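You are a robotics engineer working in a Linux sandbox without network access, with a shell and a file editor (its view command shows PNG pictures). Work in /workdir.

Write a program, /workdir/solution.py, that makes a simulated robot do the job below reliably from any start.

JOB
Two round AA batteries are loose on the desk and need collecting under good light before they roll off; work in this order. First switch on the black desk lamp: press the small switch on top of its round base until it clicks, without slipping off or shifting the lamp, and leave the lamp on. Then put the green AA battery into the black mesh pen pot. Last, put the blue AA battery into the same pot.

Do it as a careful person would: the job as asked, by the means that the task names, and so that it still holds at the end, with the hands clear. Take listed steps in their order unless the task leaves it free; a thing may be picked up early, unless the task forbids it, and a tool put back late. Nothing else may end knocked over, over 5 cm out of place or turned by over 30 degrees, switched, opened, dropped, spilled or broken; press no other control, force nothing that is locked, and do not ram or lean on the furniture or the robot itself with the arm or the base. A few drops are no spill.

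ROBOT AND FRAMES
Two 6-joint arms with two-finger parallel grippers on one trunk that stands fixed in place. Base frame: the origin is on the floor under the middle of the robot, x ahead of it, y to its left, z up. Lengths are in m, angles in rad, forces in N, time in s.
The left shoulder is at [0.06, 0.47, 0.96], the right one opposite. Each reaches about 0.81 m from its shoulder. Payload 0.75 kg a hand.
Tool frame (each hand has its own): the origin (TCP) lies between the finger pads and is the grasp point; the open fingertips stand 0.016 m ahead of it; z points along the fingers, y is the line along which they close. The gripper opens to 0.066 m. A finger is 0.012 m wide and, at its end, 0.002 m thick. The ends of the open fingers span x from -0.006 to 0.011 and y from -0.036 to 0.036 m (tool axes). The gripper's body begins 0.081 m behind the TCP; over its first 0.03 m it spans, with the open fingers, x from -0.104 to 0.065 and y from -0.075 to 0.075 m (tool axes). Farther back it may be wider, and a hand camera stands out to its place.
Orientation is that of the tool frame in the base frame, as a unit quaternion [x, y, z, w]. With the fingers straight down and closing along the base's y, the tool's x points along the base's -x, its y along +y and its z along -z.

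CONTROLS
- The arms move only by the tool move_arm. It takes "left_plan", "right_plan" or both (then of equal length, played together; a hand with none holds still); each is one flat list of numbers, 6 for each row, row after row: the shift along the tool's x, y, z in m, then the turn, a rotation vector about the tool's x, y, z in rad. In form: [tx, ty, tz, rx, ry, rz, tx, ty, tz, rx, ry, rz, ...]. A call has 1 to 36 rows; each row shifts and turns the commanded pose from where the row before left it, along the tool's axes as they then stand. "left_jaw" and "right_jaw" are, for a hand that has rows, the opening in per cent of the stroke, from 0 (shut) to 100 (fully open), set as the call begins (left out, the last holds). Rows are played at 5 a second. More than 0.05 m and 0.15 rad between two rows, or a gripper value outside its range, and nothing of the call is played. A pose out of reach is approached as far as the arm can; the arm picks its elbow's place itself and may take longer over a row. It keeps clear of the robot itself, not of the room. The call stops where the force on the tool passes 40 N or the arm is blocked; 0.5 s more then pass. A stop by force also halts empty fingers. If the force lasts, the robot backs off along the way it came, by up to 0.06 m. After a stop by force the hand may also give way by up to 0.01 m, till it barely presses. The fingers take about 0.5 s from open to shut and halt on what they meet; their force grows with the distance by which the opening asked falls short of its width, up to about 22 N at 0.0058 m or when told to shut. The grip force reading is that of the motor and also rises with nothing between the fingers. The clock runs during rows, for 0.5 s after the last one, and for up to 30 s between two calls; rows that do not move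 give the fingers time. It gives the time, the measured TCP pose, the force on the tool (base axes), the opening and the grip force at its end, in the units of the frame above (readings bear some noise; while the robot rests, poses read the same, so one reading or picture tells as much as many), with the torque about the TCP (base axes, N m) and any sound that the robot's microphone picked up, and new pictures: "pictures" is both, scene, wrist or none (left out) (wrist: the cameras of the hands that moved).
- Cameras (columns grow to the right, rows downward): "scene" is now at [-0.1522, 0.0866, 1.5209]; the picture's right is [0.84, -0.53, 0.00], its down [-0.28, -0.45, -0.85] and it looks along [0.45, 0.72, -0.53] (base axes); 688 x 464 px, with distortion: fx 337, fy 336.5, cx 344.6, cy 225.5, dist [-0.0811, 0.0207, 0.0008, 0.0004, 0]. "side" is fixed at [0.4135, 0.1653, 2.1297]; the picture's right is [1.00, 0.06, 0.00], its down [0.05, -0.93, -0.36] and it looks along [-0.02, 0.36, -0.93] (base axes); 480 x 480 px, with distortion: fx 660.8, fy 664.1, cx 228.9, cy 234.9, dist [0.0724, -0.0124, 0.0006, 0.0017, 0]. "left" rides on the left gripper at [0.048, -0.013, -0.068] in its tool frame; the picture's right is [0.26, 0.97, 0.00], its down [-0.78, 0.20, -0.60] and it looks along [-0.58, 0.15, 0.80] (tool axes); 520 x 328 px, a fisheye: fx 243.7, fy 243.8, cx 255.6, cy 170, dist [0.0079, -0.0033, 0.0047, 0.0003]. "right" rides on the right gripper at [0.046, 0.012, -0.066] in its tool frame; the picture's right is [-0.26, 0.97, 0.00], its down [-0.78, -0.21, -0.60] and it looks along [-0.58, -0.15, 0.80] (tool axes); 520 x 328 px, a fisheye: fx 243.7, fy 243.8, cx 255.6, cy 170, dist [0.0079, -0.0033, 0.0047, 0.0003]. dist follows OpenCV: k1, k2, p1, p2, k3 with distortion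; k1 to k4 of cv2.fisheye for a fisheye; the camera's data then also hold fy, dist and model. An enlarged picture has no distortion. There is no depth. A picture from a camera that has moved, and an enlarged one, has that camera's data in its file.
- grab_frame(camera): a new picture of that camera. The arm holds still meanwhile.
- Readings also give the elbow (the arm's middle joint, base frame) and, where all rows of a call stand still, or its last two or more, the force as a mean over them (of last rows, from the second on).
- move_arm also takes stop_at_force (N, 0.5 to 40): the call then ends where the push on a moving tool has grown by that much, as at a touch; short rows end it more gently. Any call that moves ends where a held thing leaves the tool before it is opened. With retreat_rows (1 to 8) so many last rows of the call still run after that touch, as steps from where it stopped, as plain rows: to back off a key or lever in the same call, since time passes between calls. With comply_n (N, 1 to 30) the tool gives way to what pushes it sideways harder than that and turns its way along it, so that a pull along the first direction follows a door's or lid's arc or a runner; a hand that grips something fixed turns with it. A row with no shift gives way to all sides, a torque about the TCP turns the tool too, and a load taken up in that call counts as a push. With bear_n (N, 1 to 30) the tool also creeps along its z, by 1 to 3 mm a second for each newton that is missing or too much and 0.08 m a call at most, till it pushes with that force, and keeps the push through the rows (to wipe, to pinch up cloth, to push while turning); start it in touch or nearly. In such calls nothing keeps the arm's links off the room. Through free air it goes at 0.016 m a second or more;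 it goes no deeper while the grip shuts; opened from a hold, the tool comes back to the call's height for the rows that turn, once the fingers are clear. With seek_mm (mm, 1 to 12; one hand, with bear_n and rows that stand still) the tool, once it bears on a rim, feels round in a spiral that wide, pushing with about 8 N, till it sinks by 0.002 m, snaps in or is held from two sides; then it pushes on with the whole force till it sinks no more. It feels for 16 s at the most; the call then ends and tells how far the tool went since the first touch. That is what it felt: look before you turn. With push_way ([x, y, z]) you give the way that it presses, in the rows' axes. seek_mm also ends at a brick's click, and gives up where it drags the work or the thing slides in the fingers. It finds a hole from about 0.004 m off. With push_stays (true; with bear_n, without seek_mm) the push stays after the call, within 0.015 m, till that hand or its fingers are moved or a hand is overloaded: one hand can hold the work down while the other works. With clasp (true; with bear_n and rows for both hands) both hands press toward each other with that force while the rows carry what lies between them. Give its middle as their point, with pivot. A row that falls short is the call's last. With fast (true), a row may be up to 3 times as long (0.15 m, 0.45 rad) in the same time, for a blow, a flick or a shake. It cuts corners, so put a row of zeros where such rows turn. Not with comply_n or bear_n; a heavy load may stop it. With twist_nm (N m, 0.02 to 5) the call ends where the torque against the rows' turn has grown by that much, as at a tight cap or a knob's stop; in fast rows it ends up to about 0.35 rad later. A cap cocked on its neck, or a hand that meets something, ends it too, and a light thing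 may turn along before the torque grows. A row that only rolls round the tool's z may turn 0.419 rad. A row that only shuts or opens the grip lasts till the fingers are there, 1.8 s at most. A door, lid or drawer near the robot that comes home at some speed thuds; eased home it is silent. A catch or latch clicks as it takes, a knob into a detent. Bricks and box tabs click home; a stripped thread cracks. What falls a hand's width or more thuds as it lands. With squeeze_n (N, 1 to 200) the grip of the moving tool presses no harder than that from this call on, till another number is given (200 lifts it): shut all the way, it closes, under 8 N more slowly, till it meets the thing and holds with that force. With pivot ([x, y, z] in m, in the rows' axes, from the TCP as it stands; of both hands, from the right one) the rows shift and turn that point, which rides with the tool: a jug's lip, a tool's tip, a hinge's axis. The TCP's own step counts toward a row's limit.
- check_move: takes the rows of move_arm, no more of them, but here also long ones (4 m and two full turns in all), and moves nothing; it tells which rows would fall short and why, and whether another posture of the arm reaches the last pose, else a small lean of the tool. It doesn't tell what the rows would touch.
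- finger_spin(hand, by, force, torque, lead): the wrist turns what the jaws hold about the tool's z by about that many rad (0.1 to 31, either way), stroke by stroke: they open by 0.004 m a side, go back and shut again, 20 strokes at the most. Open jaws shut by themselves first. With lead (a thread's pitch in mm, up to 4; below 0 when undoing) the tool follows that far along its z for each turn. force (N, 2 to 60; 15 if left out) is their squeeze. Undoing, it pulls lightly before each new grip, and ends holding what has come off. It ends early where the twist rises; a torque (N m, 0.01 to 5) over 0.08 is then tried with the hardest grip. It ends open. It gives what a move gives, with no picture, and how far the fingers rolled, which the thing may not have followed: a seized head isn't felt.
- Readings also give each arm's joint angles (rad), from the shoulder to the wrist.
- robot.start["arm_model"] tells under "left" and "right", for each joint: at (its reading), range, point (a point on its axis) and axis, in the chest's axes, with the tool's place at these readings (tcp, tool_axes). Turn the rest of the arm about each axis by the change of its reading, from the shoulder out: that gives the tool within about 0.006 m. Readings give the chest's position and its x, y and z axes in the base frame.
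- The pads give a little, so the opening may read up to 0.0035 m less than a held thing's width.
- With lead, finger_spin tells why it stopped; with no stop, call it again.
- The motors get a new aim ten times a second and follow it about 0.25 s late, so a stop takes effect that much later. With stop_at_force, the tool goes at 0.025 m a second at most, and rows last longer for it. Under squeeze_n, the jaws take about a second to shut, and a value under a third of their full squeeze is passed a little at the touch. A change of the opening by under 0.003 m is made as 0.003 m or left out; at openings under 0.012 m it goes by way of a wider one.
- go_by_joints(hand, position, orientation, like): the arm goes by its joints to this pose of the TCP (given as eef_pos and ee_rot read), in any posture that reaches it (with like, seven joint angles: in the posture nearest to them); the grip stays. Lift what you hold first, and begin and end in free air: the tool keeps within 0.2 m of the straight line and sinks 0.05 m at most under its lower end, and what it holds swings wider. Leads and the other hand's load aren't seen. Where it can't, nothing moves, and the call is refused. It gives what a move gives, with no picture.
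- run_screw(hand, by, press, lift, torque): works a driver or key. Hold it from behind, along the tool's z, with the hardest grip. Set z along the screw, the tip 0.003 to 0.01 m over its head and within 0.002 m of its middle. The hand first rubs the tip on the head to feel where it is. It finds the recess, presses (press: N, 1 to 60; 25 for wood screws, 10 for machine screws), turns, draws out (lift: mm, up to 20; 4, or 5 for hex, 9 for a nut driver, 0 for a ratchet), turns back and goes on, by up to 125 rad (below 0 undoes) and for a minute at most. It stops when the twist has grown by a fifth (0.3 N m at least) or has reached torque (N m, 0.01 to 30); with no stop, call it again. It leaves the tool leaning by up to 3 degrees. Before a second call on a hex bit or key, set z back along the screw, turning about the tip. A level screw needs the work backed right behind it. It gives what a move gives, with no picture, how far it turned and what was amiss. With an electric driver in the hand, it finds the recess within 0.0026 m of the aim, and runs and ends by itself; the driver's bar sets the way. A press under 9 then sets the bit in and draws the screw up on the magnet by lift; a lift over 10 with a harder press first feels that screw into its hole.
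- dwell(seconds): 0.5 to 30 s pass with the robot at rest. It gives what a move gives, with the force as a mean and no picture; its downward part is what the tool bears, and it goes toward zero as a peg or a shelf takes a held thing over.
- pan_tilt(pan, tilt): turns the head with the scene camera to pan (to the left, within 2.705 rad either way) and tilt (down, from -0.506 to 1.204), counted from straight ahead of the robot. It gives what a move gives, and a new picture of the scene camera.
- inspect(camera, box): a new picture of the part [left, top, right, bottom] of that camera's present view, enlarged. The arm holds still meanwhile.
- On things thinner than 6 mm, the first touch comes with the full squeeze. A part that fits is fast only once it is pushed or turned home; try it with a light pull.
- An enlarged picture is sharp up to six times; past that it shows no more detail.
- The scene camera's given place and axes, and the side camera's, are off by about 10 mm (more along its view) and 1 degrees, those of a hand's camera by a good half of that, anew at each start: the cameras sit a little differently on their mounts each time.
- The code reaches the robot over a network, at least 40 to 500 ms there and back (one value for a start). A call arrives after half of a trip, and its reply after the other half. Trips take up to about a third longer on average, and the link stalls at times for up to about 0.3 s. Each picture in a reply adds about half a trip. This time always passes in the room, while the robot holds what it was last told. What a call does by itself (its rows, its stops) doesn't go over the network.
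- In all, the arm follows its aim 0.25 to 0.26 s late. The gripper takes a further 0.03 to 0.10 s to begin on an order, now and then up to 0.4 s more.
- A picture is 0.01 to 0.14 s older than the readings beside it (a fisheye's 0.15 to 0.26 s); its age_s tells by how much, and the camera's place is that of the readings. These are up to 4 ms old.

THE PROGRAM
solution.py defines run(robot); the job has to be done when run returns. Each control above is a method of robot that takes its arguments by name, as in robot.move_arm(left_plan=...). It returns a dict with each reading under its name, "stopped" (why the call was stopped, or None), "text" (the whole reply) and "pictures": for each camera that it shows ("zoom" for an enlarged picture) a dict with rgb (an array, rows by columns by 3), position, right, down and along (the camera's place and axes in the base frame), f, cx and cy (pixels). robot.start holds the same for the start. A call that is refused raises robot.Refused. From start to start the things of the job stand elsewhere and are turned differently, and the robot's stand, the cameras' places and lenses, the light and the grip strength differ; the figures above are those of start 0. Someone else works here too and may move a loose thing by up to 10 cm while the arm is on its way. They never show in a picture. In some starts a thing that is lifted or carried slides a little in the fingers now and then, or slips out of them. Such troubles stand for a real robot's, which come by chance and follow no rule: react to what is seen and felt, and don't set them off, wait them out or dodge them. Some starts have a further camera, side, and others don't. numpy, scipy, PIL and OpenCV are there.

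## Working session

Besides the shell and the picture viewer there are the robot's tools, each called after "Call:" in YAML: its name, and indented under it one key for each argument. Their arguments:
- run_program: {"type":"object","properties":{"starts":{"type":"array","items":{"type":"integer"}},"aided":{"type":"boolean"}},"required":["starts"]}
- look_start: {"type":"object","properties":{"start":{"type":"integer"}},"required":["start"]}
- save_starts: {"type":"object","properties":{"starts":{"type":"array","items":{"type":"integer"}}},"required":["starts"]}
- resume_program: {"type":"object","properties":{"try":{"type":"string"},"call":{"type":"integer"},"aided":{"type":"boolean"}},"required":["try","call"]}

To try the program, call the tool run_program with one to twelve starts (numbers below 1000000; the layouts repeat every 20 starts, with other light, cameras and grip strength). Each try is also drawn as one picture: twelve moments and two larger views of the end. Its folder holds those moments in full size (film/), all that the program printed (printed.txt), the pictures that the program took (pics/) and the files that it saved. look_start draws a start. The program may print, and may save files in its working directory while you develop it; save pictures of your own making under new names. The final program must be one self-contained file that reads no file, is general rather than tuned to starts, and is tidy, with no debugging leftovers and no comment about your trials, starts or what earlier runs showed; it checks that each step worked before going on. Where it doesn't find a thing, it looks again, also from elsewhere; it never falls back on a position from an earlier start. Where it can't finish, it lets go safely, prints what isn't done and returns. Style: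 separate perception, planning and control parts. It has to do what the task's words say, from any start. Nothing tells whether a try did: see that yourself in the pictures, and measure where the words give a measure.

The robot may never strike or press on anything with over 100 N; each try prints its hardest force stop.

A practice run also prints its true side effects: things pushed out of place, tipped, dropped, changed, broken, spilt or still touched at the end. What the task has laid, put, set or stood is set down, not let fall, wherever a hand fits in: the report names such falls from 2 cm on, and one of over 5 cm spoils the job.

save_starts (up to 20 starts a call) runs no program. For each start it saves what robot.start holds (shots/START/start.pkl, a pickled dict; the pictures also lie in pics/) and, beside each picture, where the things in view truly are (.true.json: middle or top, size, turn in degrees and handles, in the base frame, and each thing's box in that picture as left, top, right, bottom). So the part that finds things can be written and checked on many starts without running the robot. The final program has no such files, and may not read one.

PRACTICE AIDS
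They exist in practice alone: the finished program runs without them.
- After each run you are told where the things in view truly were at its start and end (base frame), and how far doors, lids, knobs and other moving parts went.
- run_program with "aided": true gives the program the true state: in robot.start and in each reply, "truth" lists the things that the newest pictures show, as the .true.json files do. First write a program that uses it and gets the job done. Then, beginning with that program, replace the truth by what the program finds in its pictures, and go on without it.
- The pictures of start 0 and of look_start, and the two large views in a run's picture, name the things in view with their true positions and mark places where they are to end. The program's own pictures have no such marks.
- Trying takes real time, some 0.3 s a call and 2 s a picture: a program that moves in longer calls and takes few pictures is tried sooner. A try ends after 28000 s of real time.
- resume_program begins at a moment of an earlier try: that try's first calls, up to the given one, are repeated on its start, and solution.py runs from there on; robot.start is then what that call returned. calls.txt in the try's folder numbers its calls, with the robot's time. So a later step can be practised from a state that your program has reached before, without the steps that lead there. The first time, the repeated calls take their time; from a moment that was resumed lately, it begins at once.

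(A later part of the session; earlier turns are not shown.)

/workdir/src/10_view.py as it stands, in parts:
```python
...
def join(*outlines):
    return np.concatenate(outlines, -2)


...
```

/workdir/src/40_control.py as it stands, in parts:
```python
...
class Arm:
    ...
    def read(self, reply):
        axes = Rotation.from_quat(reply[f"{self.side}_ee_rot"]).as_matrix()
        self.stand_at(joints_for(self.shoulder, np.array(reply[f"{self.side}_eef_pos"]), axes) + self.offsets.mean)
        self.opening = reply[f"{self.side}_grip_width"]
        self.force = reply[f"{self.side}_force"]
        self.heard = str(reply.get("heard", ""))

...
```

Call:
run_program:
  starts: [12,13,14]
  aided: true

```text
start 12: the program ran to its end; ended at 376 s after 250 calls; force stops 0; side effects: none; picture: runs/025_start12/film.png
truly, at the start (base frame, m): desk lamp switch middle [0.467, -0.177, 0.782], slid to -0.0 (shut 0.0, open 0.002); rechargeable cell middle [0.422, 0.126, 0.767], turned -47.0 degrees; pen pot middle [0.514, 0.036, 0.809], turned 157.0 degrees; rechargeable cell middle [0.3, -0.161, 0.767], turned 123.0 degrees; desk lamp middle [0.42, -0.249, 0.988], turned 0.0 degrees; notebook middle [0.56, 0.24, 0.766], turned -2.0 degrees; water bowl middle [0.66, 0.053, 0.786], turned -90.0 degrees; sponge middle [0.55, 0.39, 0.776]
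truly, at the end (base frame, m): desk lamp switch middle [0.467, -0.177, 0.782], slid to -0.0 (shut 0.0, open 0.002); rechargeable cell middle [0.512, 0.046, 0.771], turned 170.0 degrees; pen pot middle [0.517, 0.036, 0.809], turned 157.0 degrees; rechargeable cell middle [0.507, 0.027, 0.779], turned -76.0 degrees
truly, parts that move: desk lamp switch slides from 0 (shut) to 2 (open) mm: -0 at the start, -0 to -0 on the way, -0 at the end; fn key slides from 0 (shut) to 4 (open) mm: -0 at the start, -0 to -0 on the way, -0 at the end; right control key slides from 0 (shut) to 4 (open) mm: -0 at the start, -0 to -0 on the way, -0 at the end; menu key slides from 0 (shut) to 4 (open) mm: -0 at the start, -0 to -0 on the way, -0 at the end; left key slides from 0 (shut) to 4 (open) mm: -0 at the start, -0 to -0 on the way, -0 at the end; down key slides from 0 (shut) to 4 (open) mm: -0 at the start, -0 to -0 on the way, -0 at the end; space key slides from 0 (shut) to 4 (open) mm: -0 at the start, -0 to -0 on the way, -0 at the end; right key slides from 0 (shut) to 4 (open) mm: -0 at the start, -0 to -0 on the way, -0 at the end
Trouble: the green battery no longer lies as it did
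Done.

start 13: the program ran to its end; ended at 440 s after 250 calls; force stops 0; side effects: none; picture: runs/025_start13/film.png
truly, at the start (base frame, m): desk lamp switch middle [0.467, -0.177, 0.782], slid to -0.0 (shut 0.0, open 0.002); rechargeable cell middle [0.294, 0.093, 0.767], turned -21.0 degrees; pen pot middle [0.519, 0.006, 0.809], turned 172.0 degrees; rechargeable cell middle [0.281, -0.073, 0.767], turned -73.0 degrees; desk lamp middle [0.42, -0.249, 0.988], turned 0.0 degrees; notebook middle [0.56, 0.24, 0.766], turned -2.0 degrees
truly, at the end (base frame, m): desk lamp switch middle [0.467, -0.177, 0.782], slid to -0.0 (shut 0.0, open 0.002); rechargeable cell middle [0.51, -0.002, 0.771], turned -53.0 degrees; pen pot middle [0.519, 0.005, 0.809], turned 172.0 degrees; rechargeable cell middle [0.528, 0.018, 0.771], turned 139.0 degrees
truly, parts that move: desk lamp switch slides from 0 (shut) to 2 (open) mm: -0 at the start, -0 to -0 on the way, -0 at the end; right control key slides from 0 (shut) to 4 (open) mm: -0 at the start, -0 to -0 on the way, -0 at the end; left key slides from 0 (shut) to 4 (open) mm: -0 at the start, -0 to -0 on the way, -0 at the end; fn key slides from 0 (shut) to 4 (open) mm: -0 at the start, -0 to -0 on the way, -0 at the end; down key slides from 0 (shut) to 4 (open) mm: -0 at the start, -0 to -0 on the way, -0 at the end; menu key slides from 0 (shut) to 4 (open) mm: -0 at the start, -0 to -0 on the way, -0 at the end; right key slides from 0 (shut) to 4 (open) mm: -0 at the start, -0 to -0 on the way, -0 at the end; space key slides from 0 (shut) to 4 (open) mm: -0 at the start, -0 to -0 on the way, -0 at the end
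Trouble: the green battery no longer lies as it did
Done.

start 14: the program ran to its end; ended at 478 s after 289 calls; force stops 0; side effects: none; picture: runs/025_start14/film.png
truly, at the start (base frame, m): desk lamp switch middle [0.467, -0.177, 0.782], slid to -0.0 (shut 0.0, open 0.002); rechargeable cell middle [0.302, -0.007, 0.767], turned -3.0 degrees; pen pot middle [0.466, 0.017, 0.809], turned 134.0 degrees; rechargeable cell middle [0.282, 0.077, 0.767], turned 44.0 degrees; desk lamp middle [0.42, -0.249, 0.988], turned 0.0 degrees; notebook middle [0.56, 0.24, 0.766], turned -2.0 degrees; sponge middle [0.55, 0.39, 0.776]; water bowl middle [0.66, 0.053, 0.786], turned -90.0 degrees
truly, at the end (base frame, m): desk lamp switch middle [0.467, -0.177, 0.782], slid to -0.0 (shut 0.0, open 0.002); rechargeable cell middle [0.476, 0.019, 0.771], turned 155.0 degrees; pen pot middle [0.467, 0.017, 0.809], turned 134.0 degrees; rechargeable cell middle [0.45, 0.007, 0.771], turned 119.0 degrees
truly, parts that move: desk lamp switch slides from 0 (shut) to 2 (open) mm: -0 at the start, -0 to -0 on the way, -0 at the end; right control key slides from 0 (shut) to 4 (open) mm: -0 at the start, -0 to -0 on the way, -0 at the end; left key slides from 0 (shut) to 4 (open) mm: -0 at the start, -0 to -0 on the way, -0 at the end; fn key slides from 0 (shut) to 4 (open) mm: -0 at the start, -0 to -0 on the way, -0 at the end; down key slides from 0 (shut) to 4 (open) mm: -0 at the start, -0 to -0 on the way, -0 at the end; menu key slides from 0 (shut) to 4 (open) mm: -0 at the start, -0 to -0 on the way, -0 at the end; right key slides from 0 (shut) to 4 (open) mm: -0 at the start, -0 to -0 on the way, -0 at the end; space key slides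 from 0 (shut) to 4 (open) mm: -0 at the start, -0 to -0 on the way, -0 at the end
Trouble: the pen pot no longer stands where it did
Done.
```

```bash
cd /workdir && for s in 12 13 14; do echo "== $s"; grep -B7 -A0 "^Trouble" runs/025_start$s/debug.txt | cut -c1-200; grep "^SURVEY" runs/025_start$s/debug.txt | sed 's/array//g; s/Lamp.*float64//' | cut -c1-200; done; cat > t49.py <<'E'
import glob,sys
for f in sorted(glob.glob('runs/025*/debug.txt')):
    L=open(f).read().splitlines(); T=[]; F=[]
    for i,l in enumerate(L):
        if l.startswith('    rim'):
            s=l.split(']')[1].split()[0]; r=l.split()[-1]
            if L[i+1].startswith('FAKE'):
                if L[i+1].endswith('False'): F.append(l[8:]+' '+L[i+1])
                else: F.append(None)
            else: T.append(s+'/'+r)
    print(f,len(F),'true',' '.join(T)); [print('  ',x) for x in F if x]
E
python3 t49.py
```

```text
== 12
    shine [ 79. 276.]
    green [  6.2   7.4 -13.5] misfit 0.4
    shine [103. 232.]
      offsets [-0.4 -1.  -0.4 -1.5  0.6  0.1] tcp moved [-3.5 -5.6  9.1]
    turn -3.0
      slide 63 [-2.1  0.5 -2. ] bias [ 4. -7. -3. -5. -4. 10.] [-11.8, 10.4, 3.6] 
    green [61.1 45.2  2.6] misfit 0.3
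Trouble: the green battery no longer lies as it did
SURVEY 21 (0.017453292519943295)) [0.511  0.0353 0.76  ] {'green': Cell(middle=([0.4198, 0.1252, 0.7671]), axis=([-0.6933,  0.7206,  0.    ])), 'blue': Cell(middle=([ 0.2983, -0.1626,  0.7671]), axis=
SURVEY 51 (0.008726646259971648)) [0.5108 0.0358 0.76  ] {'green': Cell(middle=([0.4199, 0.1252, 0.7671]), axis=([-0.6902,  0.7236,  0.    ])), 'blue': Cell(middle=([ 0.2984, -0.1624,  0.7671]), axis=
SURVEY 76 (0.008726646259971648)) [0.5107 0.0357 0.76  ] {'green': Cell(middle=([0.4828, 0.1717, 0.7671]), axis=([ 0.6673,  0.7447, -0.    ])), 'blue': Cell(middle=([ 0.2982, -0.1623,  0.7671]), axis=
SURVEY 164 (0.008726646259971648)) [0.513  0.0354 0.76  ] {'blue': Cell(middle=([ 0.2982, -0.1624,  0.7671]), axis=([ 0.5562, -0.8311, -0.    ]))} True {'green'}
SURVEY 250 (0.008726646259971648)) [0.5138 0.0358 0.76  ] {} True {'green', 'blue'}
== 13
    blue [-2.5  0.7  0. ] misfit 0.3
    shine [ 87. 237.]
    green [-7.5 -1.7  2.2] misfit 0.3
    shine [106. 275.]
      offsets [ 0.1  0.  -0.   1.  -0.6 -0. ] tcp moved [ 4.9  1.3 -1.3]
    turn 6.0
      slide 63 [0.1 0.5 1.8] bias [ 0.  1. -0. -2. -1.  2.] [4.1, -4.9, 5.8] 
Trouble: the green battery no longer lies as it did
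SURVEY 21 (0.008726646259971648)) [0.5177 0.0055 0.76  ] {'green': Cell(middle=([0.2948, 0.0924, 0.7671]), axis=([-0.9367,  0.35  ,  0.    ])), 'blue': Cell(middle=([ 0.2813, -0.0735,  0.7671]), axis=
SURVEY 51 (0.008726646259971648)) [0.5192 0.005  0.7601] {'green': Cell(middle=([0.2947, 0.0923, 0.7672]), axis=([-0.9373,  0.3486,  0.    ])), 'blue': Cell(middle=([ 0.2812, -0.0734,  0.7672]), axis=
SURVEY 75 (0.008726646259971648)) [0.5173 0.0057 0.76  ] {'green': Cell(middle=([0.317 , 0.0194, 0.7671]), axis=([-0.3818, -0.9243, -0.    ])), 'blue': Cell(middle=([ 0.2813, -0.0734,  0.7671]), axis=
SURVEY 162 (0.008726646259971648)) [0.5197 0.0036 0.7601] {'blue': Cell(middle=([ 0.2812, -0.0734,  0.7672]), axis=([-0.2856,  0.9583, -0.    ]))} True {'green'}
SURVEY 250 (0.008726646259971648)) [0.5197 0.0046 0.76  ] {} True {'green', 'blue'}
== 14
    shine [257. 111.]
    rim [-0.8  0.4 -0.2] 0.37 rival [ 0.  0. -0.] 0.36
    held 0.2
    load 0.013 Cell(middle=array([0.0127, 0.    , 0.0104]), axis=array([-0.9999,  0.    ,  0.0121]))
      offsets [-0.4 -0.1  0.  -1.1 -2.6  0.3] tcp moved [ 0.5 -0.2  0.2]
      slide 129 [ 1.1  0.5 -2.2] bias [-2. -9.  6. -6. -5.  2.] [-14.1, 14.4, 0.7] 
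    rim [ 1.2 -3.2 -0.1] 0.39 rival [-31. -41.  -0.] 0.42
Trouble: the pen pot no longer stands where it did
SURVEY 21 (0.008726646259971648)) [0.4642 0.0163 0.76  ] {'green': Cell(middle=([ 0.3018, -0.0081,  0.7671]), axis=([-0.9991,  0.0423,  0.    ])), 'blue': Cell(middle=([0.2811, 0.0761, 0.7671]), axis=
SURVEY 53 (0.008726646259971648)) [0.4643 0.0163 0.76  ] {'green': Cell(middle=([ 0.3015, -0.0081,  0.7671]), axis=([-0.9989,  0.0469,  0.    ])), 'blue': Cell(middle=([0.2811, 0.0761, 0.7671]), axis=
SURVEY 140 (0.008726646259971648)) [0.4643 0.0163 0.76  ] {'blue': Cell(middle=([0.2811, 0.0761, 0.7671]), axis=([-0.7191, -0.6949,  0.    ]))} True set()
SURVEY 206 (0.008726646259971648)) [0.4644 0.0163 0.76  ] {'blue': Cell(middle=([0.2811, 0.0761, 0.7671]), axis=([-0.7185, -0.6955,  0.    ]))} True {'green'}
SURVEY 289 (0.008726646259971648)) [0.465 0.016 0.76 ] {} True {'blue', 'green'}
runs/025_start12/debug.txt 32 true 0.56/0.56 0.56/0.56 0.42/0.41 0.57/0.57 0.39/0.38 0.32/0.33 0.34/0.33 0.3/0.3 0.27/0.27 0.32/0.32
   [ 34.1 -21.9   1.1] 0.53 rival [ 0. -0. -0.] 0.52 FAKE [-38.  23.   0.] 0.03 False
   [-30.6  -3.5  -0.7] 0.42 rival [ 0.  0. -0.] 0.45 FAKE [30.  2.  0.] 0.03 False
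   [-14.3  -6.1 -15.4] 0.23 rival [ 1.  2. -0.] 0.24 FAKE [30.  2.  0.] 0.018 False
   [44.8 26.3  2.7] 0.42 rival [-0.  0. -0.] 0.41 FAKE [-48. -29.   0.] 0.03 False
   [ 31.6 -21.2   0.7] 0.58 rival [ 0. -0. -0.] 0.58 FAKE [-34.  23.   0.] 0.03 False
   [31.6  3.5  1.7] 0.48 rival [0. 0. 0.] 0.47 FAKE [-34.  -3.   0.] 0.03 False
   [26.8 25.2  8.2] 0.25 rival [-0.  0. -0.] 0.25 FAKE [ 31. -32.   0.] 0.03 False
   [ 0.  29.3  2.8] 0.4 rival [-0. -0. -0.] 0.4 FAKE [ -1. -31.   0.] 0.03 False
   [ 45.  -18.5   0.7] 0.59 rival [ 0. -0. -0.] 0.57 FAKE [-48.  20.   0.] 0.03 False
runs/025_start13/debug.txt 32 true 0.47/0.48 0.47/0.47 0.33/0.33 0.44/0.43 0.32/0.3 0.31/0.31 0.32/0.32 0.21/0.22 0.29/0.19 0.33/0.33
   [  9.2 -32.6  12.6] 0.37 rival [0. 0. 0.] 0.37 FAKE [-6. 48.  0.] 0.03 False
   [39.4  8.2  8.4] 0.43 rival [-0.  0.  0.] 0.43 FAKE [-53.   0.   0.] 0.03 False
   [ -1.4 -21.8  26.2] 0.25 rival [ 0. -0.  0.] 0.25 FAKE [-11.  39.   0.] 0.03 False
   [23.5 -5.9  7.7] 0.23 rival [0. 0. 0.] 0.23 FAKE [-28.  12.   0.] 0.03 False
   [-21.9 -14.6  22.4] 0.24 rival [-0.  0.  0.] 0.25 FAKE [22. 31.  0.] 0.03 False
runs/025_start14/debug.txt 48 true 0.42/0.42 0.37/0.36 0.39/0.42 0.39/0.4 0.54/0.54 0.36/0.36 0.49/0.49 0.47/0.46 0.57/0.57 0.57/0.57 0.37/0.37 0.4/0.4 0.47/0.47
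   [ -8.9 -27.5  15.2] 0.36 rival [-0.  0. -0.] 0.37 FAKE [-67.  13.   0.] 0.03 False
   [31.  -1.9  0.5] 0.5 rival [-0.  0. -0.] 0.49 FAKE [-34.   4.   0.] 0.03 False
   [16.5  6.5 11.6] 0.27 rival [ 0. -0. -0.] 0.26 FAKE [-34.   4.   0.] 0.018 False
   [ -7.3 -15.5   5.4] 0.27 rival [-0. -0.  0.] 0.27 FAKE [-5. 99.  0.] 0.03 False
   [-23.8   2.5  23.3] 0.4 rival [0. 0. 0.] 0.42 FAKE [-33. -32.   0.] 0.03 False
   [-11.4   6.1  19. ] 0.28 rival [0. 0. 0.] 0.3 FAKE [-61. -48.   0.] 0.03 False
   [ -4.3 -24.4   0.7] 0.39 rival [-0. -0.  0.] 0.37 FAKE [-61. -48.   0.] 0.018 False
   [-12.1  -4.6  23.6] 0.32 rival [0. 0. 0.] 0.33 FAKE [-59. -18.   0.] 0.03 False
   [32.6 -1.9  0.7] 0.42 rival [-0. -0.  0.] 0.42 FAKE [-34.   4.   0.] 0.03 False
   [19.4 28.5  9.3] 0.46 rival [-0.  0. -0.] 0.46 FAKE [-33. -32.   0.] 0.03 False
   [ 30.4 -17.6  12.1] 0.29 rival [ 0. -0.  0.] 0.28 FAKE [-9. 70.  0.] 0.03 False
```

```bash
cd /workdir && ls && wc -l src/* && cat src/00_head.py src/05_things.py src/10_view.py
```

```text
base_exp.py
build.py
devlog.py
dump.py
dump2.py
ed.py
exp1.py
exp2.py
exp3.py
exp4.py
exp5.py
fingerfit.py
g1.py
g2.py
g3.py
g4.py
g5.py
g6.py
gam.py
geo.py
kin.py
lag.py
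lag2.py
lag3.py
lag4.py
lib.py
mont.py
pics
plot.py
pnp.py
runs
seen.py
shots
sol_v1.py
sol_v2.py
solution.py
src
src_v1
src_v3
start0
stiff.py
t.png
t10.py
t11.py
t12.py
t13.py
t14.py
t15.py
t16.py
t17.py
t18.py
t19.py
t2.png
t2.py
t20.py
t21.py
t22.py
t23.py
t24.py
t25.py
t26.py
t27.py
t28.py
t29.py
t3.py
t30.py
t31.py
t32.py
t33.py
t34.py
t35.py
t36.py
t37.py
t38.py
t39.pkl
t39.py
t4.py
t40.py
t41.pkl
t41.py
t42.py
t43.py
t44.py
t45.py
t46.py
t47.pkl
t47.py
t48.py
t49.py
t5.py
t6.py
t7.py
t8.py
t9.py
t_plan.py
tile.py
   92 src/00_head.py
    3 src/01_debug.py
   58 src/05_things.py
  219 src/10_view.py
   50 src/12_hand.py
   89 src/14_lamp.py
  107 src/16_cell.py
  304 src/30_plan.py
  246 src/40_control.py
  298 src/50_job.py
 1466 total
"""Switch on the desk lamp, then put the green and the blue AA cell into the pen pot.

Parts: geometry, perception (pictures -> places), planning (places -> poses and
paths), control (poses -> robot calls) and the job itself. Units: m, rad, N.
"""
from copy import copy
from dataclasses import dataclass, field, replace

import cv2
import numpy as np
from scipy import ndimage
from scipy.optimize import least_squares
from scipy.spatial.transform import Rotation

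# Sizes of the things. The lamp's parts are given from the middle of its foot.
DESK_Z = 0.76
CELL_RADIUS, CELL_LENGTH, CELL_CAP = 0.0071, 0.050, 0.012
COLOUR_CHANNELS = {"green": 1, "blue": 2}
MASK_SHRINKAGE = 0.8  # pixels that a coloured patch loses at its edge
POT_RADIUS, POT_HEIGHT, POT_RIM, POT_BAND = 0.040, 0.098, 0.003, 0.006
MESH_WIRE = 0.0022
BASE_RADIUS, BASE_WALL = 0.085, 0.013
BUTTON, BUTTON_RADIUS, BUTTON_HEIGHT = np.array([0.047, -0.030, 0.025]), 0.0077, 0.0045
STEM_FOOT, STEM_KNEE, STEM_END = np.array([[0, 0, 0.045], [0, 0.045, 0.275], [0, -0.17, 0.41]])
STEM_SPREAD, STEM_RADIUS = np.array([0.009, 0, 0]), 0.0035
LAMP_RODS = [((0, 0, 0.02), (0, 0, 0.04), 0.017), ((0, 0.012, 0.06), (0, 0.033, 0.15), 0.007),
             (STEM_FOOT + STEM_SPREAD, STEM_KNEE + STEM_SPREAD, STEM_RADIUS),
             (STEM_FOOT - STEM_SPREAD, STEM_KNEE - STEM_SPREAD, STEM_RADIUS), (STEM_KNEE, STEM_END, 0.014)]
SHADE_MOUTH, SHADE_TOP = np.array([[0, -0.222, 0.325], [0, -0.188, 0.452]])
SHADE_PROFILE = (0, 0.015, 0.075, 0.13), (0.07, 0.069, 0.031, 0.028)

# The robot's own deck, and how far from a shoulder the desk can be reached.
DECK_MIDDLE, DECK_HALF = np.array([-0.15, 0, 0.435]), np.array([0.345, 0.66, 0.4])
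REACH = 0.74

# A finger in the tool frame: its tip, and how two of its edges run back from there (x, y per m).
TIP_X, TIP_Z, TIP_THICKNESS = (0.0004, 0.0101), 0.016, 0.0019
OUTER_SLOPE, INNER_SLOPE = (0.2055, 0.4232), (-0.3522, 0.0953)
HAND_CAMERA = np.array([0.047, 0, -0.067])
FULL_OPENING, RELEASE_OPENING = 0.066, 0.020
GRIP_OFFSET, TIP_GAP = 0.007, 0.001

UP = np.array([0.0, 0.0, 1.0])


class Trouble(Exception):
    """A step did not work out."""


# ------------------------------------------------------------------ geometry

def unit(v):
    return v / np.maximum(np.linalg.norm(v, axis=-1, keepdims=True), 1e-12)


def turn(rotvec):
    return Rotation.from_rotvec(rotvec).as_matrix()


def about(axis, angle):
    """Rotation matrices about axis 0, 1 or 2, for an angle or an array of angles."""
    angle = np.asarray(angle, float)
    i, j = (axis + 1) % 3, (axis + 2) % 3
    m = np.zeros(angle.shape + (3, 3))
    m[..., axis, axis] = 1
    m[..., i, i] = m[..., j, j] = np.cos(angle)
    m[..., j, i] = np.sin(angle)
    m[..., i, j] = -np.sin(angle)
    return m


def heading(angle):
    """Level unit vectors."""
    return np.stack([np.cos(angle), np.sin(angle), np.zeros_like(angle)], -1)


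def bearing(v):
    return np.arctan2(v[..., 1], v[..., 0])


def level_distance(a, b):
    return np.linalg.norm((a - b)[..., :2], axis=-1)


def wrap(angle):
    return (angle + np.pi) % (2 * np.pi) - np.pi


def grid(*values):
    return [v.ravel() for v in np.meshgrid(*values)]


# ------------------------------------------------------------------ the things

@dataclass
class Lamp:
    foot: np.ndarray
    yaw: float

    def place(self, offsets):
        return self.foot + np.asarray(offsets) @ about(2, self.yaw).T

    @property
    def button(self):
        return self.place(BUTTON)


@dataclass
class Cell:
    """A cell; its axis points toward the metal cap."""
    middle: np.ndarray
    axis: np.ndarray

    @property
    def sleeve(self):
        """The middle of the coloured part."""
        return self.middle - CELL_CAP / 2 * self.axis

    @staticmethod
    def with_sleeve(sleeve, axis):
        return Cell(sleeve + CELL_CAP / 2 * axis, axis)

    def points(self, count=7):
        reach = CELL_LENGTH / 2 - CELL_RADIUS / 2
        return self.middle + np.linspace(-reach, reach, count)[:, None] * self.axis

    def in_tool(self, tcp, axes):
        return Cell((self.middle - tcp) @ axes, self.axis @ axes)

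    def in_base(self, tcp, axes):
        return Cell(tcp + axes @ self.middle, axes @ self.axis)


@dataclass
class Scene:
    """What is known of the desk: the lamp, the middle of the pot's foot, the loose cells,
    and the hand orientations with which the present step has failed."""
    lamp: Lamp = None
    pot: np.ndarray = None
    cells: dict = field(default_factory=dict)
    tried: list = field(default_factory=list)

    @property
    def mouth(self):
        return self.pot + POT_HEIGHT * UP

    def without(self, colour):
        return replace(self, cells={name: cell for name, cell in self.cells.items() if name != colour})


# ------------------------------------------------------------------ perception

class View:
    """One picture with its camera."""

    def __init__(self, picture, origin=None, axes=None):
        self.rgb = np.asarray(picture["rgb"], np.float32)
        self.grey = self.rgb.mean(2)
        self.size = np.array(self.grey.shape[::-1])
        if origin is None:
            origin = picture["position"]
            axes = np.column_stack([picture["right"], picture["down"], picture["along"]])
        self.origin = np.array(origin, float)
        self.axes = Rotation.from_matrix(axes).as_matrix()
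        self.focal = np.array([picture["f"], picture.get("fy", picture["f"])], float)
        self.centre = np.array([picture["cx"], picture["cy"]], float)
        self.dist = np.array(picture.get("dist", np.zeros(5)), float)
        self.fisheye = picture.get("model") == "fisheye"
        self._smooth = {}

    def project(self, points):
        """Pixels of points; those outside the lens's field land far off the picture."""
        x, y, z = np.moveaxis((points - self.origin) @ self.axes, -1, 0)
        k = self.dist
        radius = np.maximum(np.hypot(x, y), 1e-9)
        if self.fisheye:
            angle = np.arctan2(radius, z)
            seen = angle < 1.08
            a2 = angle * angle
            scale = angle * (1 + a2 * (k[0] + a2 * (k[1] + a2 * (k[2] + a2 * k[3])))) / radius
            u, v = x * scale, y * scale
        else:
            seen = radius < 2.0 * z
            x, y = x / np.maximum(z, 1e-3), y / np.maximum(z, 1e-3)
            r2 = x * x + y * y
            scale = 1 + r2 * (k[0] + r2 * (k[1] + r2 * k[4]))
            u = x * scale + 2 * k[2] * x * y + k[3] * (r2 + 2 * x * x)
            v = y * scale + 2 * k[3] * x * y + k[2] * (r2 + 2 * y * y)
        return np.where(seen[..., None], np.stack([u, v], -1) * self.focal + self.centre, -1e4)

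    def rays(self, pixels):
        pixels = np.asarray(pixels, float)
        flat = ((pixels - self.centre) / self.focal).reshape(-1, 1, 2)
        lens = cv2.fisheye if self.fisheye else cv2
        xy = lens.undistortPoints(flat, np.eye(3), self.dist).reshape(pixels.shape)
        return unit(np.concatenate([xy, np.ones_like(xy[..., :1])], -1) @ self.axes.T)

    def on_level(self, pixels, z):
        rays = self.rays(pixels)
        return self.origin + rays * ((z - self.origin[2]) / np.minimum(rays[..., 2:], -0.02))

    def holds(self, pixels, border=2):
        return np.all((pixels > border) & (pixels < self.size - 1 - border), -1)

    def pixels_per_m(self, point):
        offset = point - self.origin
        return self.focal[0] / (np.linalg.norm(offset) if self.fisheye else offset @ self.axes[:, 2])

    def without_wires(self, point):
        """The view with the dark wires of a mesh at this point wiped out."""
        size = 2 * round(MESH_WIRE / 2 * self.pixels_per_m(point)) + 1
        wiped = copy(self)
        wiped.grey = cv2.morphologyEx(cv2.GaussianBlur(self.grey, (0, 0), 0.6), cv2.MORPH_CLOSE,
                                      cv2.getStructuringElement(cv2.MORPH_ELLIPSE, (size, size)))
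        wiped._smooth = {}
        return wiped

    def brightness(self, pixels, blur=0.7):
        blur = round(float(blur), 1)
        if blur not in self._smooth:
            self._smooth[blur] = cv2.GaussianBlur(self.grey, (0, 0), blur)
        return ndimage.map_coordinates(self._smooth[blur], [pixels[..., 1], pixels[..., 0]],
                                       order=1, mode="nearest")


# An outline is an array (3, ..., n, 3): points, directions along it, and
# directions toward the side that is expected to look lighter.

def line(start, end, lighter, count):
    share = (np.arange(count)[:, None] + 0.5) / count
    start, end, lighter = (np.asarray(v, float)[..., None, :] for v in (start, end, lighter))
    return np.stack(np.broadcast_arrays(start + share * (end - start), unit(end - start), lighter))


def arc(centre, radius, middle, half, count, lighter=1):
    """Part of a level circle; lighter is 1 for its outside and -1 for its inside."""
    share = (2 * np.arange(count) + 1) / count - 1
    angle = np.asarray(middle)[..., None] + np.asarray(half)[..., None] * share
    out = heading(angle)
    return np.stack(np.broadcast_arrays(centre[..., None, :] + radius * out,
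                                        heading(angle + np.pi / 2), lighter * out))


def flanks(view, start, end, radius, count):
    """The two edges of a dark rod as the camera sees it."""
    across = unit(np.cross(end - start, start - view.origin))
    return join(*(line(start + radius * side, end + radius * side, side, count) for side in (across, -across)))


def join(*outlines):
    return np.concatenate(outlines, -2)


def shifted(outline, shifts):
    return np.stack(np.broadcast_arrays(outline[0] + shifts[..., None, :], outline[1], outline[2]))


def trace(view, outline):
    """Pixels of an outline, and its normals in the picture toward the lighter side."""
    points, along, lighter = outline
    pixels = view.project(points)
    tangent = unit(view.project(points + 1e-4 * along) - pixels)
    normal = tangent[..., ::-1] * [1, -1]
    side = np.sum(normal * (view.project(points + 1e-4 * lighter) - pixels), -1, keepdims=True)
    return pixels, normal * np.sign(side)


def contrast(view, outline, step):
    """How well the picture shows each outline: -1 to 1 for each of its points."""
    pixels, normal = trace(view, outline)
    light, dark = (view.brightness(pixels + s * normal, max(0.6 * step, 0.5)) for s in (step, -step))
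    return np.tanh((light - dark) / (0.1 * (light + dark) + 2)) * view.holds(pixels)


def nearest_edges(view, outline, reach):
    """For each point of an outline: the best edge across it, the normal and a weight."""
    pixels, normal = trace(view, outline)
    offsets = np.arange(-reach - 1.5, reach + 1.6, 0.5)
    profile = view.brightness(pixels[:, None] + offsets[:, None] * normal[:, None])
    rise = profile[:, 4:] - profile[:, :-4]
    offsets = offsets[2:-2]
    strength = np.clip(rise / (0.15 * (profile[:, 4:] + profile[:, :-4]) + 3), 0, None)
    peak = (rise[:, 1:-1] >= rise[:, :-2]) & (rise[:, 1:-1] > rise[:, 2:])
    merit = peak * strength[:, 1:-1] * np.exp(-0.5 * (offsets[1:-1] / reach) ** 2)
    row, best = np.arange(len(pixels)), merit.argmax(1) + 1
    before, at, after = (rise[row, best + i] for i in (-1, 0, 1))
    shift = offsets[best] + np.clip(0.25 * (after - before) / np.maximum(2 * at - before - after, 1e-6), -0.5, 0.5)
    weight = np.minimum(strength[row, best], 1) * (merit.max(1) > 0) * view.holds(pixels)
    return pixels + shift[:, None] * normal, normal, weight


def fit_outlines(views, model, start, spread, reaches):
    """Move the parameters of model(parameters, view) until its outlines lie on edges.

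    spread is how far each parameter may be from start, reaches the pixels searched in
    each round. Returns the parameters and the share of points that found their edge.
    """
    start, spread = np.asarray(start, float), np.asarray(spread, float)
    x = np.zeros(len(start))

    def pixels(at):
        return np.concatenate([v.project(model(start + at * spread, v)[0]) for v in views])

    for reach in reaches:
        found = [nearest_edges(v, model(start + x * spread, v), reach) for v in views]
        edge, normal, weight = (np.concatenate(part) for part in zip(*found))
        here = pixels(x)
        miss = np.sum((edge - here) * normal, 1)
        slope = np.stack([np.sum((pixels(x + 1e-3 * e) - here) * normal, 1) / 1e-3
                          for e in np.eye(len(x))], 1)
        weight = weight * (np.abs(slope).max(1) < 1e4)
        step = np.zeros(len(x))
        for scale in np.geomspace(reach, max(0.15 * reach, 0.5), 6):
            w = weight / (1 + ((miss - slope @ step) / scale) ** 2) ** 2
            step = np.linalg.solve(slope.T @ (w[:, None] * slope) + np.eye(len(x)), slope.T @ (w * miss) - x)
        x = x + step
    hit = (np.abs(miss - slope @ step) < 1.0) & (weight > 0.25)
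    return start + x * spread, float(hit.mean())


def place_scores(view, model, places, step):
    """How well model(places, view) fits the picture at each of the places."""
    return np.concatenate([contrast(view, model(part, view), step).mean(-1)
                           for part in np.array_split(places, len(places) // 3000 + 1)])


def peaks(places, score, apart, count):
    """The places with the best scores that lie apart from each other; each with its score."""
    found = []
    for _ in range(count):
        found.append((places[score.argmax()], float(score.max())))
        score = np.where(np.linalg.norm(places - found[-1][0], axis=1) < apart, -np.inf, score)
    return found


def fix_place(view, model, guess, doubt, detail, depth=0.0):
    """Place and score of a thing whose edges are detail or more apart; places near the guess are preferred.

    It lies within doubt of the guess: on its level or, given a depth, across the line of sight
    and within that depth along it.
    """
    scale, sight = view.pixels_per_m(guess), guess - view.origin
    across = np.linalg.svd([sight if depth else UP])[2][1:]
    step = max(detail / 2 * scale, 1.0)
    shifts = np.arange(-doubt, doubt, max(0.8 * step / scale, doubt / 50))
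    stride = detail / np.ptp(model(guess, view)[0][:, 0])
    layers = round(depth / np.linalg.norm(sight) / stride)
    stretch = 1 + stride * np.arange(-layers, layers + 1)[:, None, None]
    places = view.origin + (stretch * (sight + np.column_stack(grid(shifts, shifts)) @ across)).reshape(-1, 3)
    remoteness = np.linalg.norm(places - guess, axis=1) / max(doubt, depth)
    place = places[(place_scores(view, model, places, step) - 0.1 * remoteness).argmax()]
    ways = np.vstack([across, unit(place - view.origin)])
    x, _ = fit_outlines([view], lambda x, _: model(place + x @ ways, view), np.zeros(3),
                        [0.004, 0.004, max(depth, 0.0005)], [2 * step, 1.2 * step + 1, 2])
    place = place + x @ ways
    return place, float(contrast(view, model(place, view), step).mean())


def desk_places(view, shoulders):
    """Places on the desk that are in the picture and within an arm's reach."""
    places = np.column_stack(grid(np.arange(-0.2, 0.85, 0.005), np.arange(-1.25, 1.25, 0.005), [DESK_Z]))
    return places[within_reach(places, shoulders) & view.holds(view.project(places))]


def within_reach(places, shoulders):
    beside_deck = np.any(np.abs(places - DECK_MIDDLE)[..., :2] > DECK_HALF[:2], -1)
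    return beside_deck & (np.min([level_distance(places, s) for s in shoulders.values()], 0) < REACH)
```

```bash
cd /workdir && cat src/12_hand.py src/14_lamp.py src/16_cell.py
```

```text
def finger_outline(opening):
    """The fingers' edges that the hand camera sees against the desk, in the tool frame."""
    parts, inside = [], opening / 2 - 0.0003
    for side in (1, -1):
        mirror = np.array([1, side, 1])
        corner, edge = mirror * [TIP_X[1], inside + TIP_THICKNESS, TIP_Z], mirror * [*OUTER_SLOPE, -1]
        parts.append(line(corner + 0.001 * edge, corner + 0.04 * edge, [0, side, 0.3], 16))
        if opening > 0.04:
            heel, edge = mirror * [TIP_X[0], inside, TIP_Z], mirror * [*INNER_SLOPE, -1]
            parts.append(line(heel, heel + 0.03 * edge, [0, -side, 0], 12))
            parts.append(line(heel + [0.0087, 0, 0], heel + [0.001, 0, 0], [0, -side, 0], 6))
    return join(*parts)


def fit_hand_mount(pictures, origin, axes):
    """The hand camera's true place and axes in the tool frame, from pairs of opening and picture."""
    openings = {View(picture, origin, axes): opening for opening, picture in pictures}

    def model(error, view):
        outline = finger_outline(openings[view])
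        outline[0] -= origin + error[:3]
        outline = outline @ turn(error[3:])
        outline[0] += origin
        return outline

    shifts = np.column_stack(grid(*[np.arange(-0.018, 0.0181, 0.0015)] * 3))
    score = sum(contrast(view, shifted(finger_outline(opening), -shifts), 2.5).mean(-1)
                for view, opening in openings.items())
    fits = [fit_outlines(list(openings), model, [*shift, 0, 0, 0], [0.004, 0.004, 0.006] + [0.007] * 3, [5, 3, 2])
            for shift, _ in peaks(shifts, score, 0.003, 10)]
    error, share = max(fits, key=lambda fit: fit[1])
    return origin + error[:3], turn(error[3:]) @ axes, share


def fit_head_mount(views, feet):
    """The shift and turn of the head camera on its mount with which all views agree on one foot."""
    seen = [(foot - view.origin) @ view.axes for view, foot in zip(views, feet)]

    def misfit(x):
        parts = [x[:6] / [0.01, 0.01, 0.02, 0.018, 0.018, 0.018]]
        for view, offset in zip(views, seen):
            expected = ((np.array([*x[6:], DESK_Z]) - view.origin) @ view.axes - x[:3]) @ turn(x[3:6])
            parts += [(unit(expected) - unit(offset)) / 0.001,
                      [(np.linalg.norm(expected) - np.linalg.norm(offset)) / 0.01]]
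        return np.concatenate(parts)

    x = least_squares(misfit, [0] * 6 + list(feet[0][:2]), x_scale=0.01, loss="soft_l1", f_scale=2).x
    return x[:3], turn(x[3:6])


def foot_outline(foot, view):
    toward = bearing(view.origin - foot)
    return join(arc(foot, BASE_RADIUS, toward, 1.5, 20),
                arc(foot + BASE_WALL * UP, BASE_RADIUS, toward + np.pi, 1.5, 20))


def button_outline(top, view):
    toward = bearing(view.origin - top)
    return join(arc(top - BUTTON_HEIGHT * UP, BUTTON_RADIUS, toward, 1.35, 20),
                arc(top - 0.0005 * UP, BUTTON_RADIUS, toward, 1.3, 20, -1),
                arc(top, BUTTON_RADIUS, toward + np.pi, 1.3, 12, -1))


def stem_scores(view, foot, yaws):
    """How well the picture shows the lamp's stem and the top of its shade, for each yaw."""
    root, knee, mouth, top = (foot + about(2, yaws) @ part for part in (STEM_FOOT, STEM_KNEE, SHADE_MOUTH, SHADE_TOP))
    outline = join(flanks(view, root, knee, 0.007, 12), flanks(view, (mouth + 2 * top) / 3, top, 0.027, 5))
    return contrast(view, outline, 0.007 * view.pixels_per_m(foot)).mean(-1)


def find_foot(view, places):
    """The lamp's foot: a dark disc with a stem on it. None if there is none."""
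    yaws = np.radians(np.arange(0, 360, 5))
    discs = peaks(places, place_scores(view, foot_outline, places, 1.5), 0.03, 3)
    score, foot = max(((score + stem_scores(view, foot, yaws).max(), foot) for foot, score in discs), key=lambda f: f[0])
    if DEBUG: print('foot', round(score, 2))
    return foot if score > 1.1 else None


def fit_lamp(wide, close, guess):
    """The lamp, turned as its button and its stem tell. None if the close view does not show it."""
    foot, score = fix_place(close, foot_outline, guess, 0.02, 0.005)
    yaws = np.radians(np.arange(-180, 180, 0.5))
    slack = np.column_stack(grid([-0.001, 0, 0.001], [-0.001, 0, 0.001], [0]))
    buttons = foot + about(2, yaws) @ BUTTON + slack[:, None]
    button_scores = contrast(close, button_outline(buttons, close), 1.0).mean(-1).max(0)
    scores = button_scores + stem_scores(wide, foot, yaws)
    if DEBUG: print('lamp', round(score, 2), button_scores[scores.argmax()].round(2), scores.max().round(2), scores[np.abs(wrap(yaws - yaws[scores.argmax()])) > 0.2].max().round(2))
    return Lamp(foot, yaws[scores.argmax()]) if score > 0.5 else None


def find_button(view, guess, doubt):
    """The top of the button from close by; None if it is not within doubt of the guess."""
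    button, score = fix_place(view, button_outline, guess, doubt, 0.0016, 0.7 * doubt)
    if DEBUG: print('    button', ((button - guess) * 1000).round(1), round(score, 2))
    return button if score > 0.45 else None


def is_lit(view, lamp):
    """Whether the desk under the shade has the bulb's warm light, compared with the desk on the far side."""
    patch = np.column_stack(grid(*[np.linspace(-0.07, 0.07, 15)] * 2, [0]))
    values = []
    for middle in (SHADE_MOUTH * [1, 1, 0], SHADE_MOUTH * [1, -1, 0]):
        pixels = view.project(lamp.place(middle + patch - [0.05, 0, 0]))
        column, row = pixels[view.holds(pixels)].round().astype(int).T
        red, _, blue = view.rgb[row, column].T
        values.append(np.median((red - blue) / (red + blue + 1)) if len(red) else np.nan)
    if DEBUG: print('    warmth', round(values[0] - values[1], 3))
    return bool(values[0] - values[1] > 0.06)


def mouth_outline(mouth, view):
    """The outer and the inner edge of the dark band round the pot's mouth, and the wall below it."""
    under, inner = mouth - POT_BAND * UP, POT_RADIUS - POT_RIM
    toward = bearing(view.origin - mouth)
    near = np.arccos(np.minimum(POT_RADIUS / level_distance(view.origin, mouth), 0.5))
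    return join(arc(under, POT_RADIUS, toward, near, 14), arc(mouth, POT_RADIUS, toward + np.pi, np.pi - near, 16),
                arc(mouth, inner, toward, near, 14, -1), arc(under, inner, toward + np.pi, np.pi - near - 0.2, 20, -1),
                flanks(view, mouth - 0.7 * POT_HEIGHT * UP, under, POT_RADIUS - 0.001, 6))


def pot_outline(pot, view):
    toward = bearing(view.origin - pot)
    return join(mouth_outline(pot + POT_HEIGHT * UP, view),
                flanks(view, pot, pot + POT_HEIGHT / 2 * UP, POT_RADIUS - 0.001, 5),
                arc(pot, POT_RADIUS, toward, 1.4, 16), arc(pot + POT_BAND * UP, POT_RADIUS, toward, 1.0, 8, -1))


def find_mouth(view, guess, doubt):
    """The middle of the pot's mouth from close by; None unless it is seen best within doubt of the guess."""
    wiped = view.without_wires(guess)
    mouth, score = fix_place(wiped, mouth_outline, guess, doubt, 0.003, 0.7 * doubt)
    rival, rival_score = fix_place(wiped, mouth_outline, mouth, 0.11, 0.003)
    if DEBUG: print('    rim', ((mouth - guess) * 1000).round(1), round(score, 2), 'rival', ((rival - mouth) * 1000).round(), round(rival_score, 2))
    if score < 0.2 or rival_score > score and level_distance(rival, mouth) > 0.012:
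        return None
    return mouth


def colour_mask(view, colour):
    rgb = cv2.GaussianBlur(view.rgb, (0, 0), 0.6)
    own, others = rgb[..., COLOUR_CHANNELS[colour]], np.delete(rgb, COLOUR_CHANNELS[colour], 2).max(2)
    tint = (own - others) / (own + 15)
    return tint > 0.17 + np.clip(np.median(tint), -0.03, 0.08)


def colour_patches(view, colour, scale):
    """The pixels of each patch of a colour that could be a cell, at scale pixels a metre."""
    mask = colour_mask(view, colour)
    if scale > 1000:
        mask = ndimage.binary_opening(mask, np.ones((3, 3)))
    labels = ndimage.label(ndimage.maximum_filter(mask, 2 * int(0.003 * scale) + 3))[0] * mask
    patches = [np.argwhere(labels[box] == label)[:, ::-1] + [box[1].start, box[0].start]
               for label, box in enumerate(ndimage.find_objects(labels), 1)]
    return [patch for patch in patches if 5e-5 < len(patch) / scale ** 2 < 3e-3]


def cell_surface(view, middle, axis, stations, half_angle):
    """Pixels of the side of a cell that faces the camera, at stations along its axis."""
    across = unit(np.cross(axis, view.origin - middle))
    along, angle = (v[:, None] for v in grid(stations, np.linspace(-half_angle, half_angle, 13)))
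    return view.project(middle + along * axis
                        + CELL_RADIUS * (np.cos(angle) * np.cross(across, axis) + np.sin(angle) * across))


def fit_sleeve(view, patch, guess, normal, doubt):
    """Move a cell until its sleeve covers the patch; also the misfit in m.

    doubt is for its slide along and across its axis, its turn about the normal and its distance.
    """
    directions = heading(np.linspace(0, 2 * np.pi, 24, endpoint=False))[:, :2].T
    directions = directions[:, view.holds(patch[(patch @ directions).argmax(0)], border=0)]
    extent = (patch @ directions).max(0) + MASK_SHRINKAGE
    ends = np.array([-0.5, 0.5]) * (CELL_LENGTH - CELL_CAP)
    ways = np.array([guess.axis, np.cross(normal, guess.axis), np.zeros(3), unit(guess.sleeve - view.origin)])

    def moved(x):
        return Cell.with_sleeve(guess.sleeve + x @ ways, turn(x[2] * normal) @ guess.axis)

    def misses(x):
        cell = moved(x)
        pixels = cell_surface(view, cell.sleeve, cell.axis, ends, 1.45)
        return ((pixels @ directions).max(0) - extent) / view.pixels_per_m(guess.middle)

    x = least_squares(lambda x: np.r_[misses(x) / 0.002, x / doubt], np.zeros(4), x_scale=[0.002, 0.002, 0.1, 0.002]).x
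    return moved(x), float(np.sqrt(np.mean(misses(x) ** 2)))


def with_cap(view, cell):
    """The cell with its axis toward the metal cap, which is the end with more shine."""
    stations = (CELL_LENGTH - CELL_CAP) / 2 + np.linspace(0.15, 0.75, 5) * CELL_CAP
    shine = [view.brightness(cell_surface(view, cell.sleeve, end * cell.axis, stations, 1.0)) for end in (1, -1)]
    shine = [values.mean() + 2 * values.std() for values in shine]
    if DEBUG: print('    shine', np.round(shine))
    return Cell.with_sleeve(cell.sleeve, cell.axis if shine[0] > shine[1] else -cell.axis)


def lies_on_grey(view, place):
    pixels = view.project(place + 0.036 * heading(np.linspace(0, 2 * np.pi, 40)))
    column, row = np.clip(pixels.round().astype(int), 0, view.size - 1).T
    rgb = view.rgb[row, column]
    return np.mean(np.ptp(rgb, axis=1) / (rgb.max(1) + 15) < 0.42) > 0.8


def colour_spots(view, colour, near):
    """Small patches of a colour on the level of the point near, the closest first: pixels and places."""
    spots = [(patch, view.on_level(patch, near[2])) for patch in colour_patches(view, colour, view.pixels_per_m(near))]
    spots = [(patch, points) for patch, points in spots
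             if level_distance(points, points.mean(0)).max() < 0.8 * CELL_LENGTH and lies_on_grey(view, points.mean(0))]
    return sorted(spots, key=lambda spot: level_distance(spot[1].mean(0), near))


def lying_cell(view, colour, near, radius, depth=0.0001):
    """The cell of a colour that lies within radius of the point near, or None."""
    for patch, points in colour_spots(view, colour, near):
        middle = points.mean(0)
        axis = unit(np.linalg.svd(points - middle, full_matrices=False)[2][0] * [1, 1, 0])
        cell, misfit = fit_sleeve(view, patch, Cell.with_sleeve(middle, axis), UP, [0.02, 0.02, 2, depth])
        if DEBUG: print('   ', colour, ((cell.sleeve - near) * 1000).round(1), 'misfit', round(misfit * 1000, 1))
        if level_distance(middle, near) < radius and misfit < 0.0015 + 1.8 / view.pixels_per_m(middle):
            return with_cap(view, cell)
    return None


def held_cell(view, colour, guess, closing):
    """The cell between the fingers, which may have slid across their closing line; None if unseen."""
    patches = colour_patches(view, colour, view.pixels_per_m(guess.sleeve))
    fits = [fit_sleeve(view, patch, guess, closing, [0.01, 0.003, 0.25, 0.0001]) for patch in patches]
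    fits = [fit for fit in fits if np.linalg.norm(fit[0].middle - guess.middle) < 0.02]
    cell, misfit = min(fits, key=lambda fit: fit[1], default=(None, np.inf))
    if DEBUG: print('    held', round(misfit * 1000, 1))
    return cell if misfit < 0.003 else None


def shows_in_pot(view, colour, pot, heights):
    """Whether a good part of a coloured sleeve shows within the pot's wall at one of these heights."""
    disc = np.column_stack(grid(*[np.arange(-POT_RADIUS, POT_RADIUS, 0.001)] * 2, [0]))
    disc, mask, area = disc[np.linalg.norm(disc, axis=1) < POT_RADIUS - POT_RIM], colour_mask(view, colour), 0
    for height in heights:
        pixels = view.project(pot + height * UP + disc)
        column, row = pixels[view.holds(pixels)].round().astype(int).T
        area = max(area, mask[row, column].sum() * 0.001 ** 2)
    if DEBUG: print('    in pot', colour, round(area * 1e6))
    return area > 0.15 * 2 * CELL_RADIUS * (CELL_LENGTH - CELL_CAP)
```

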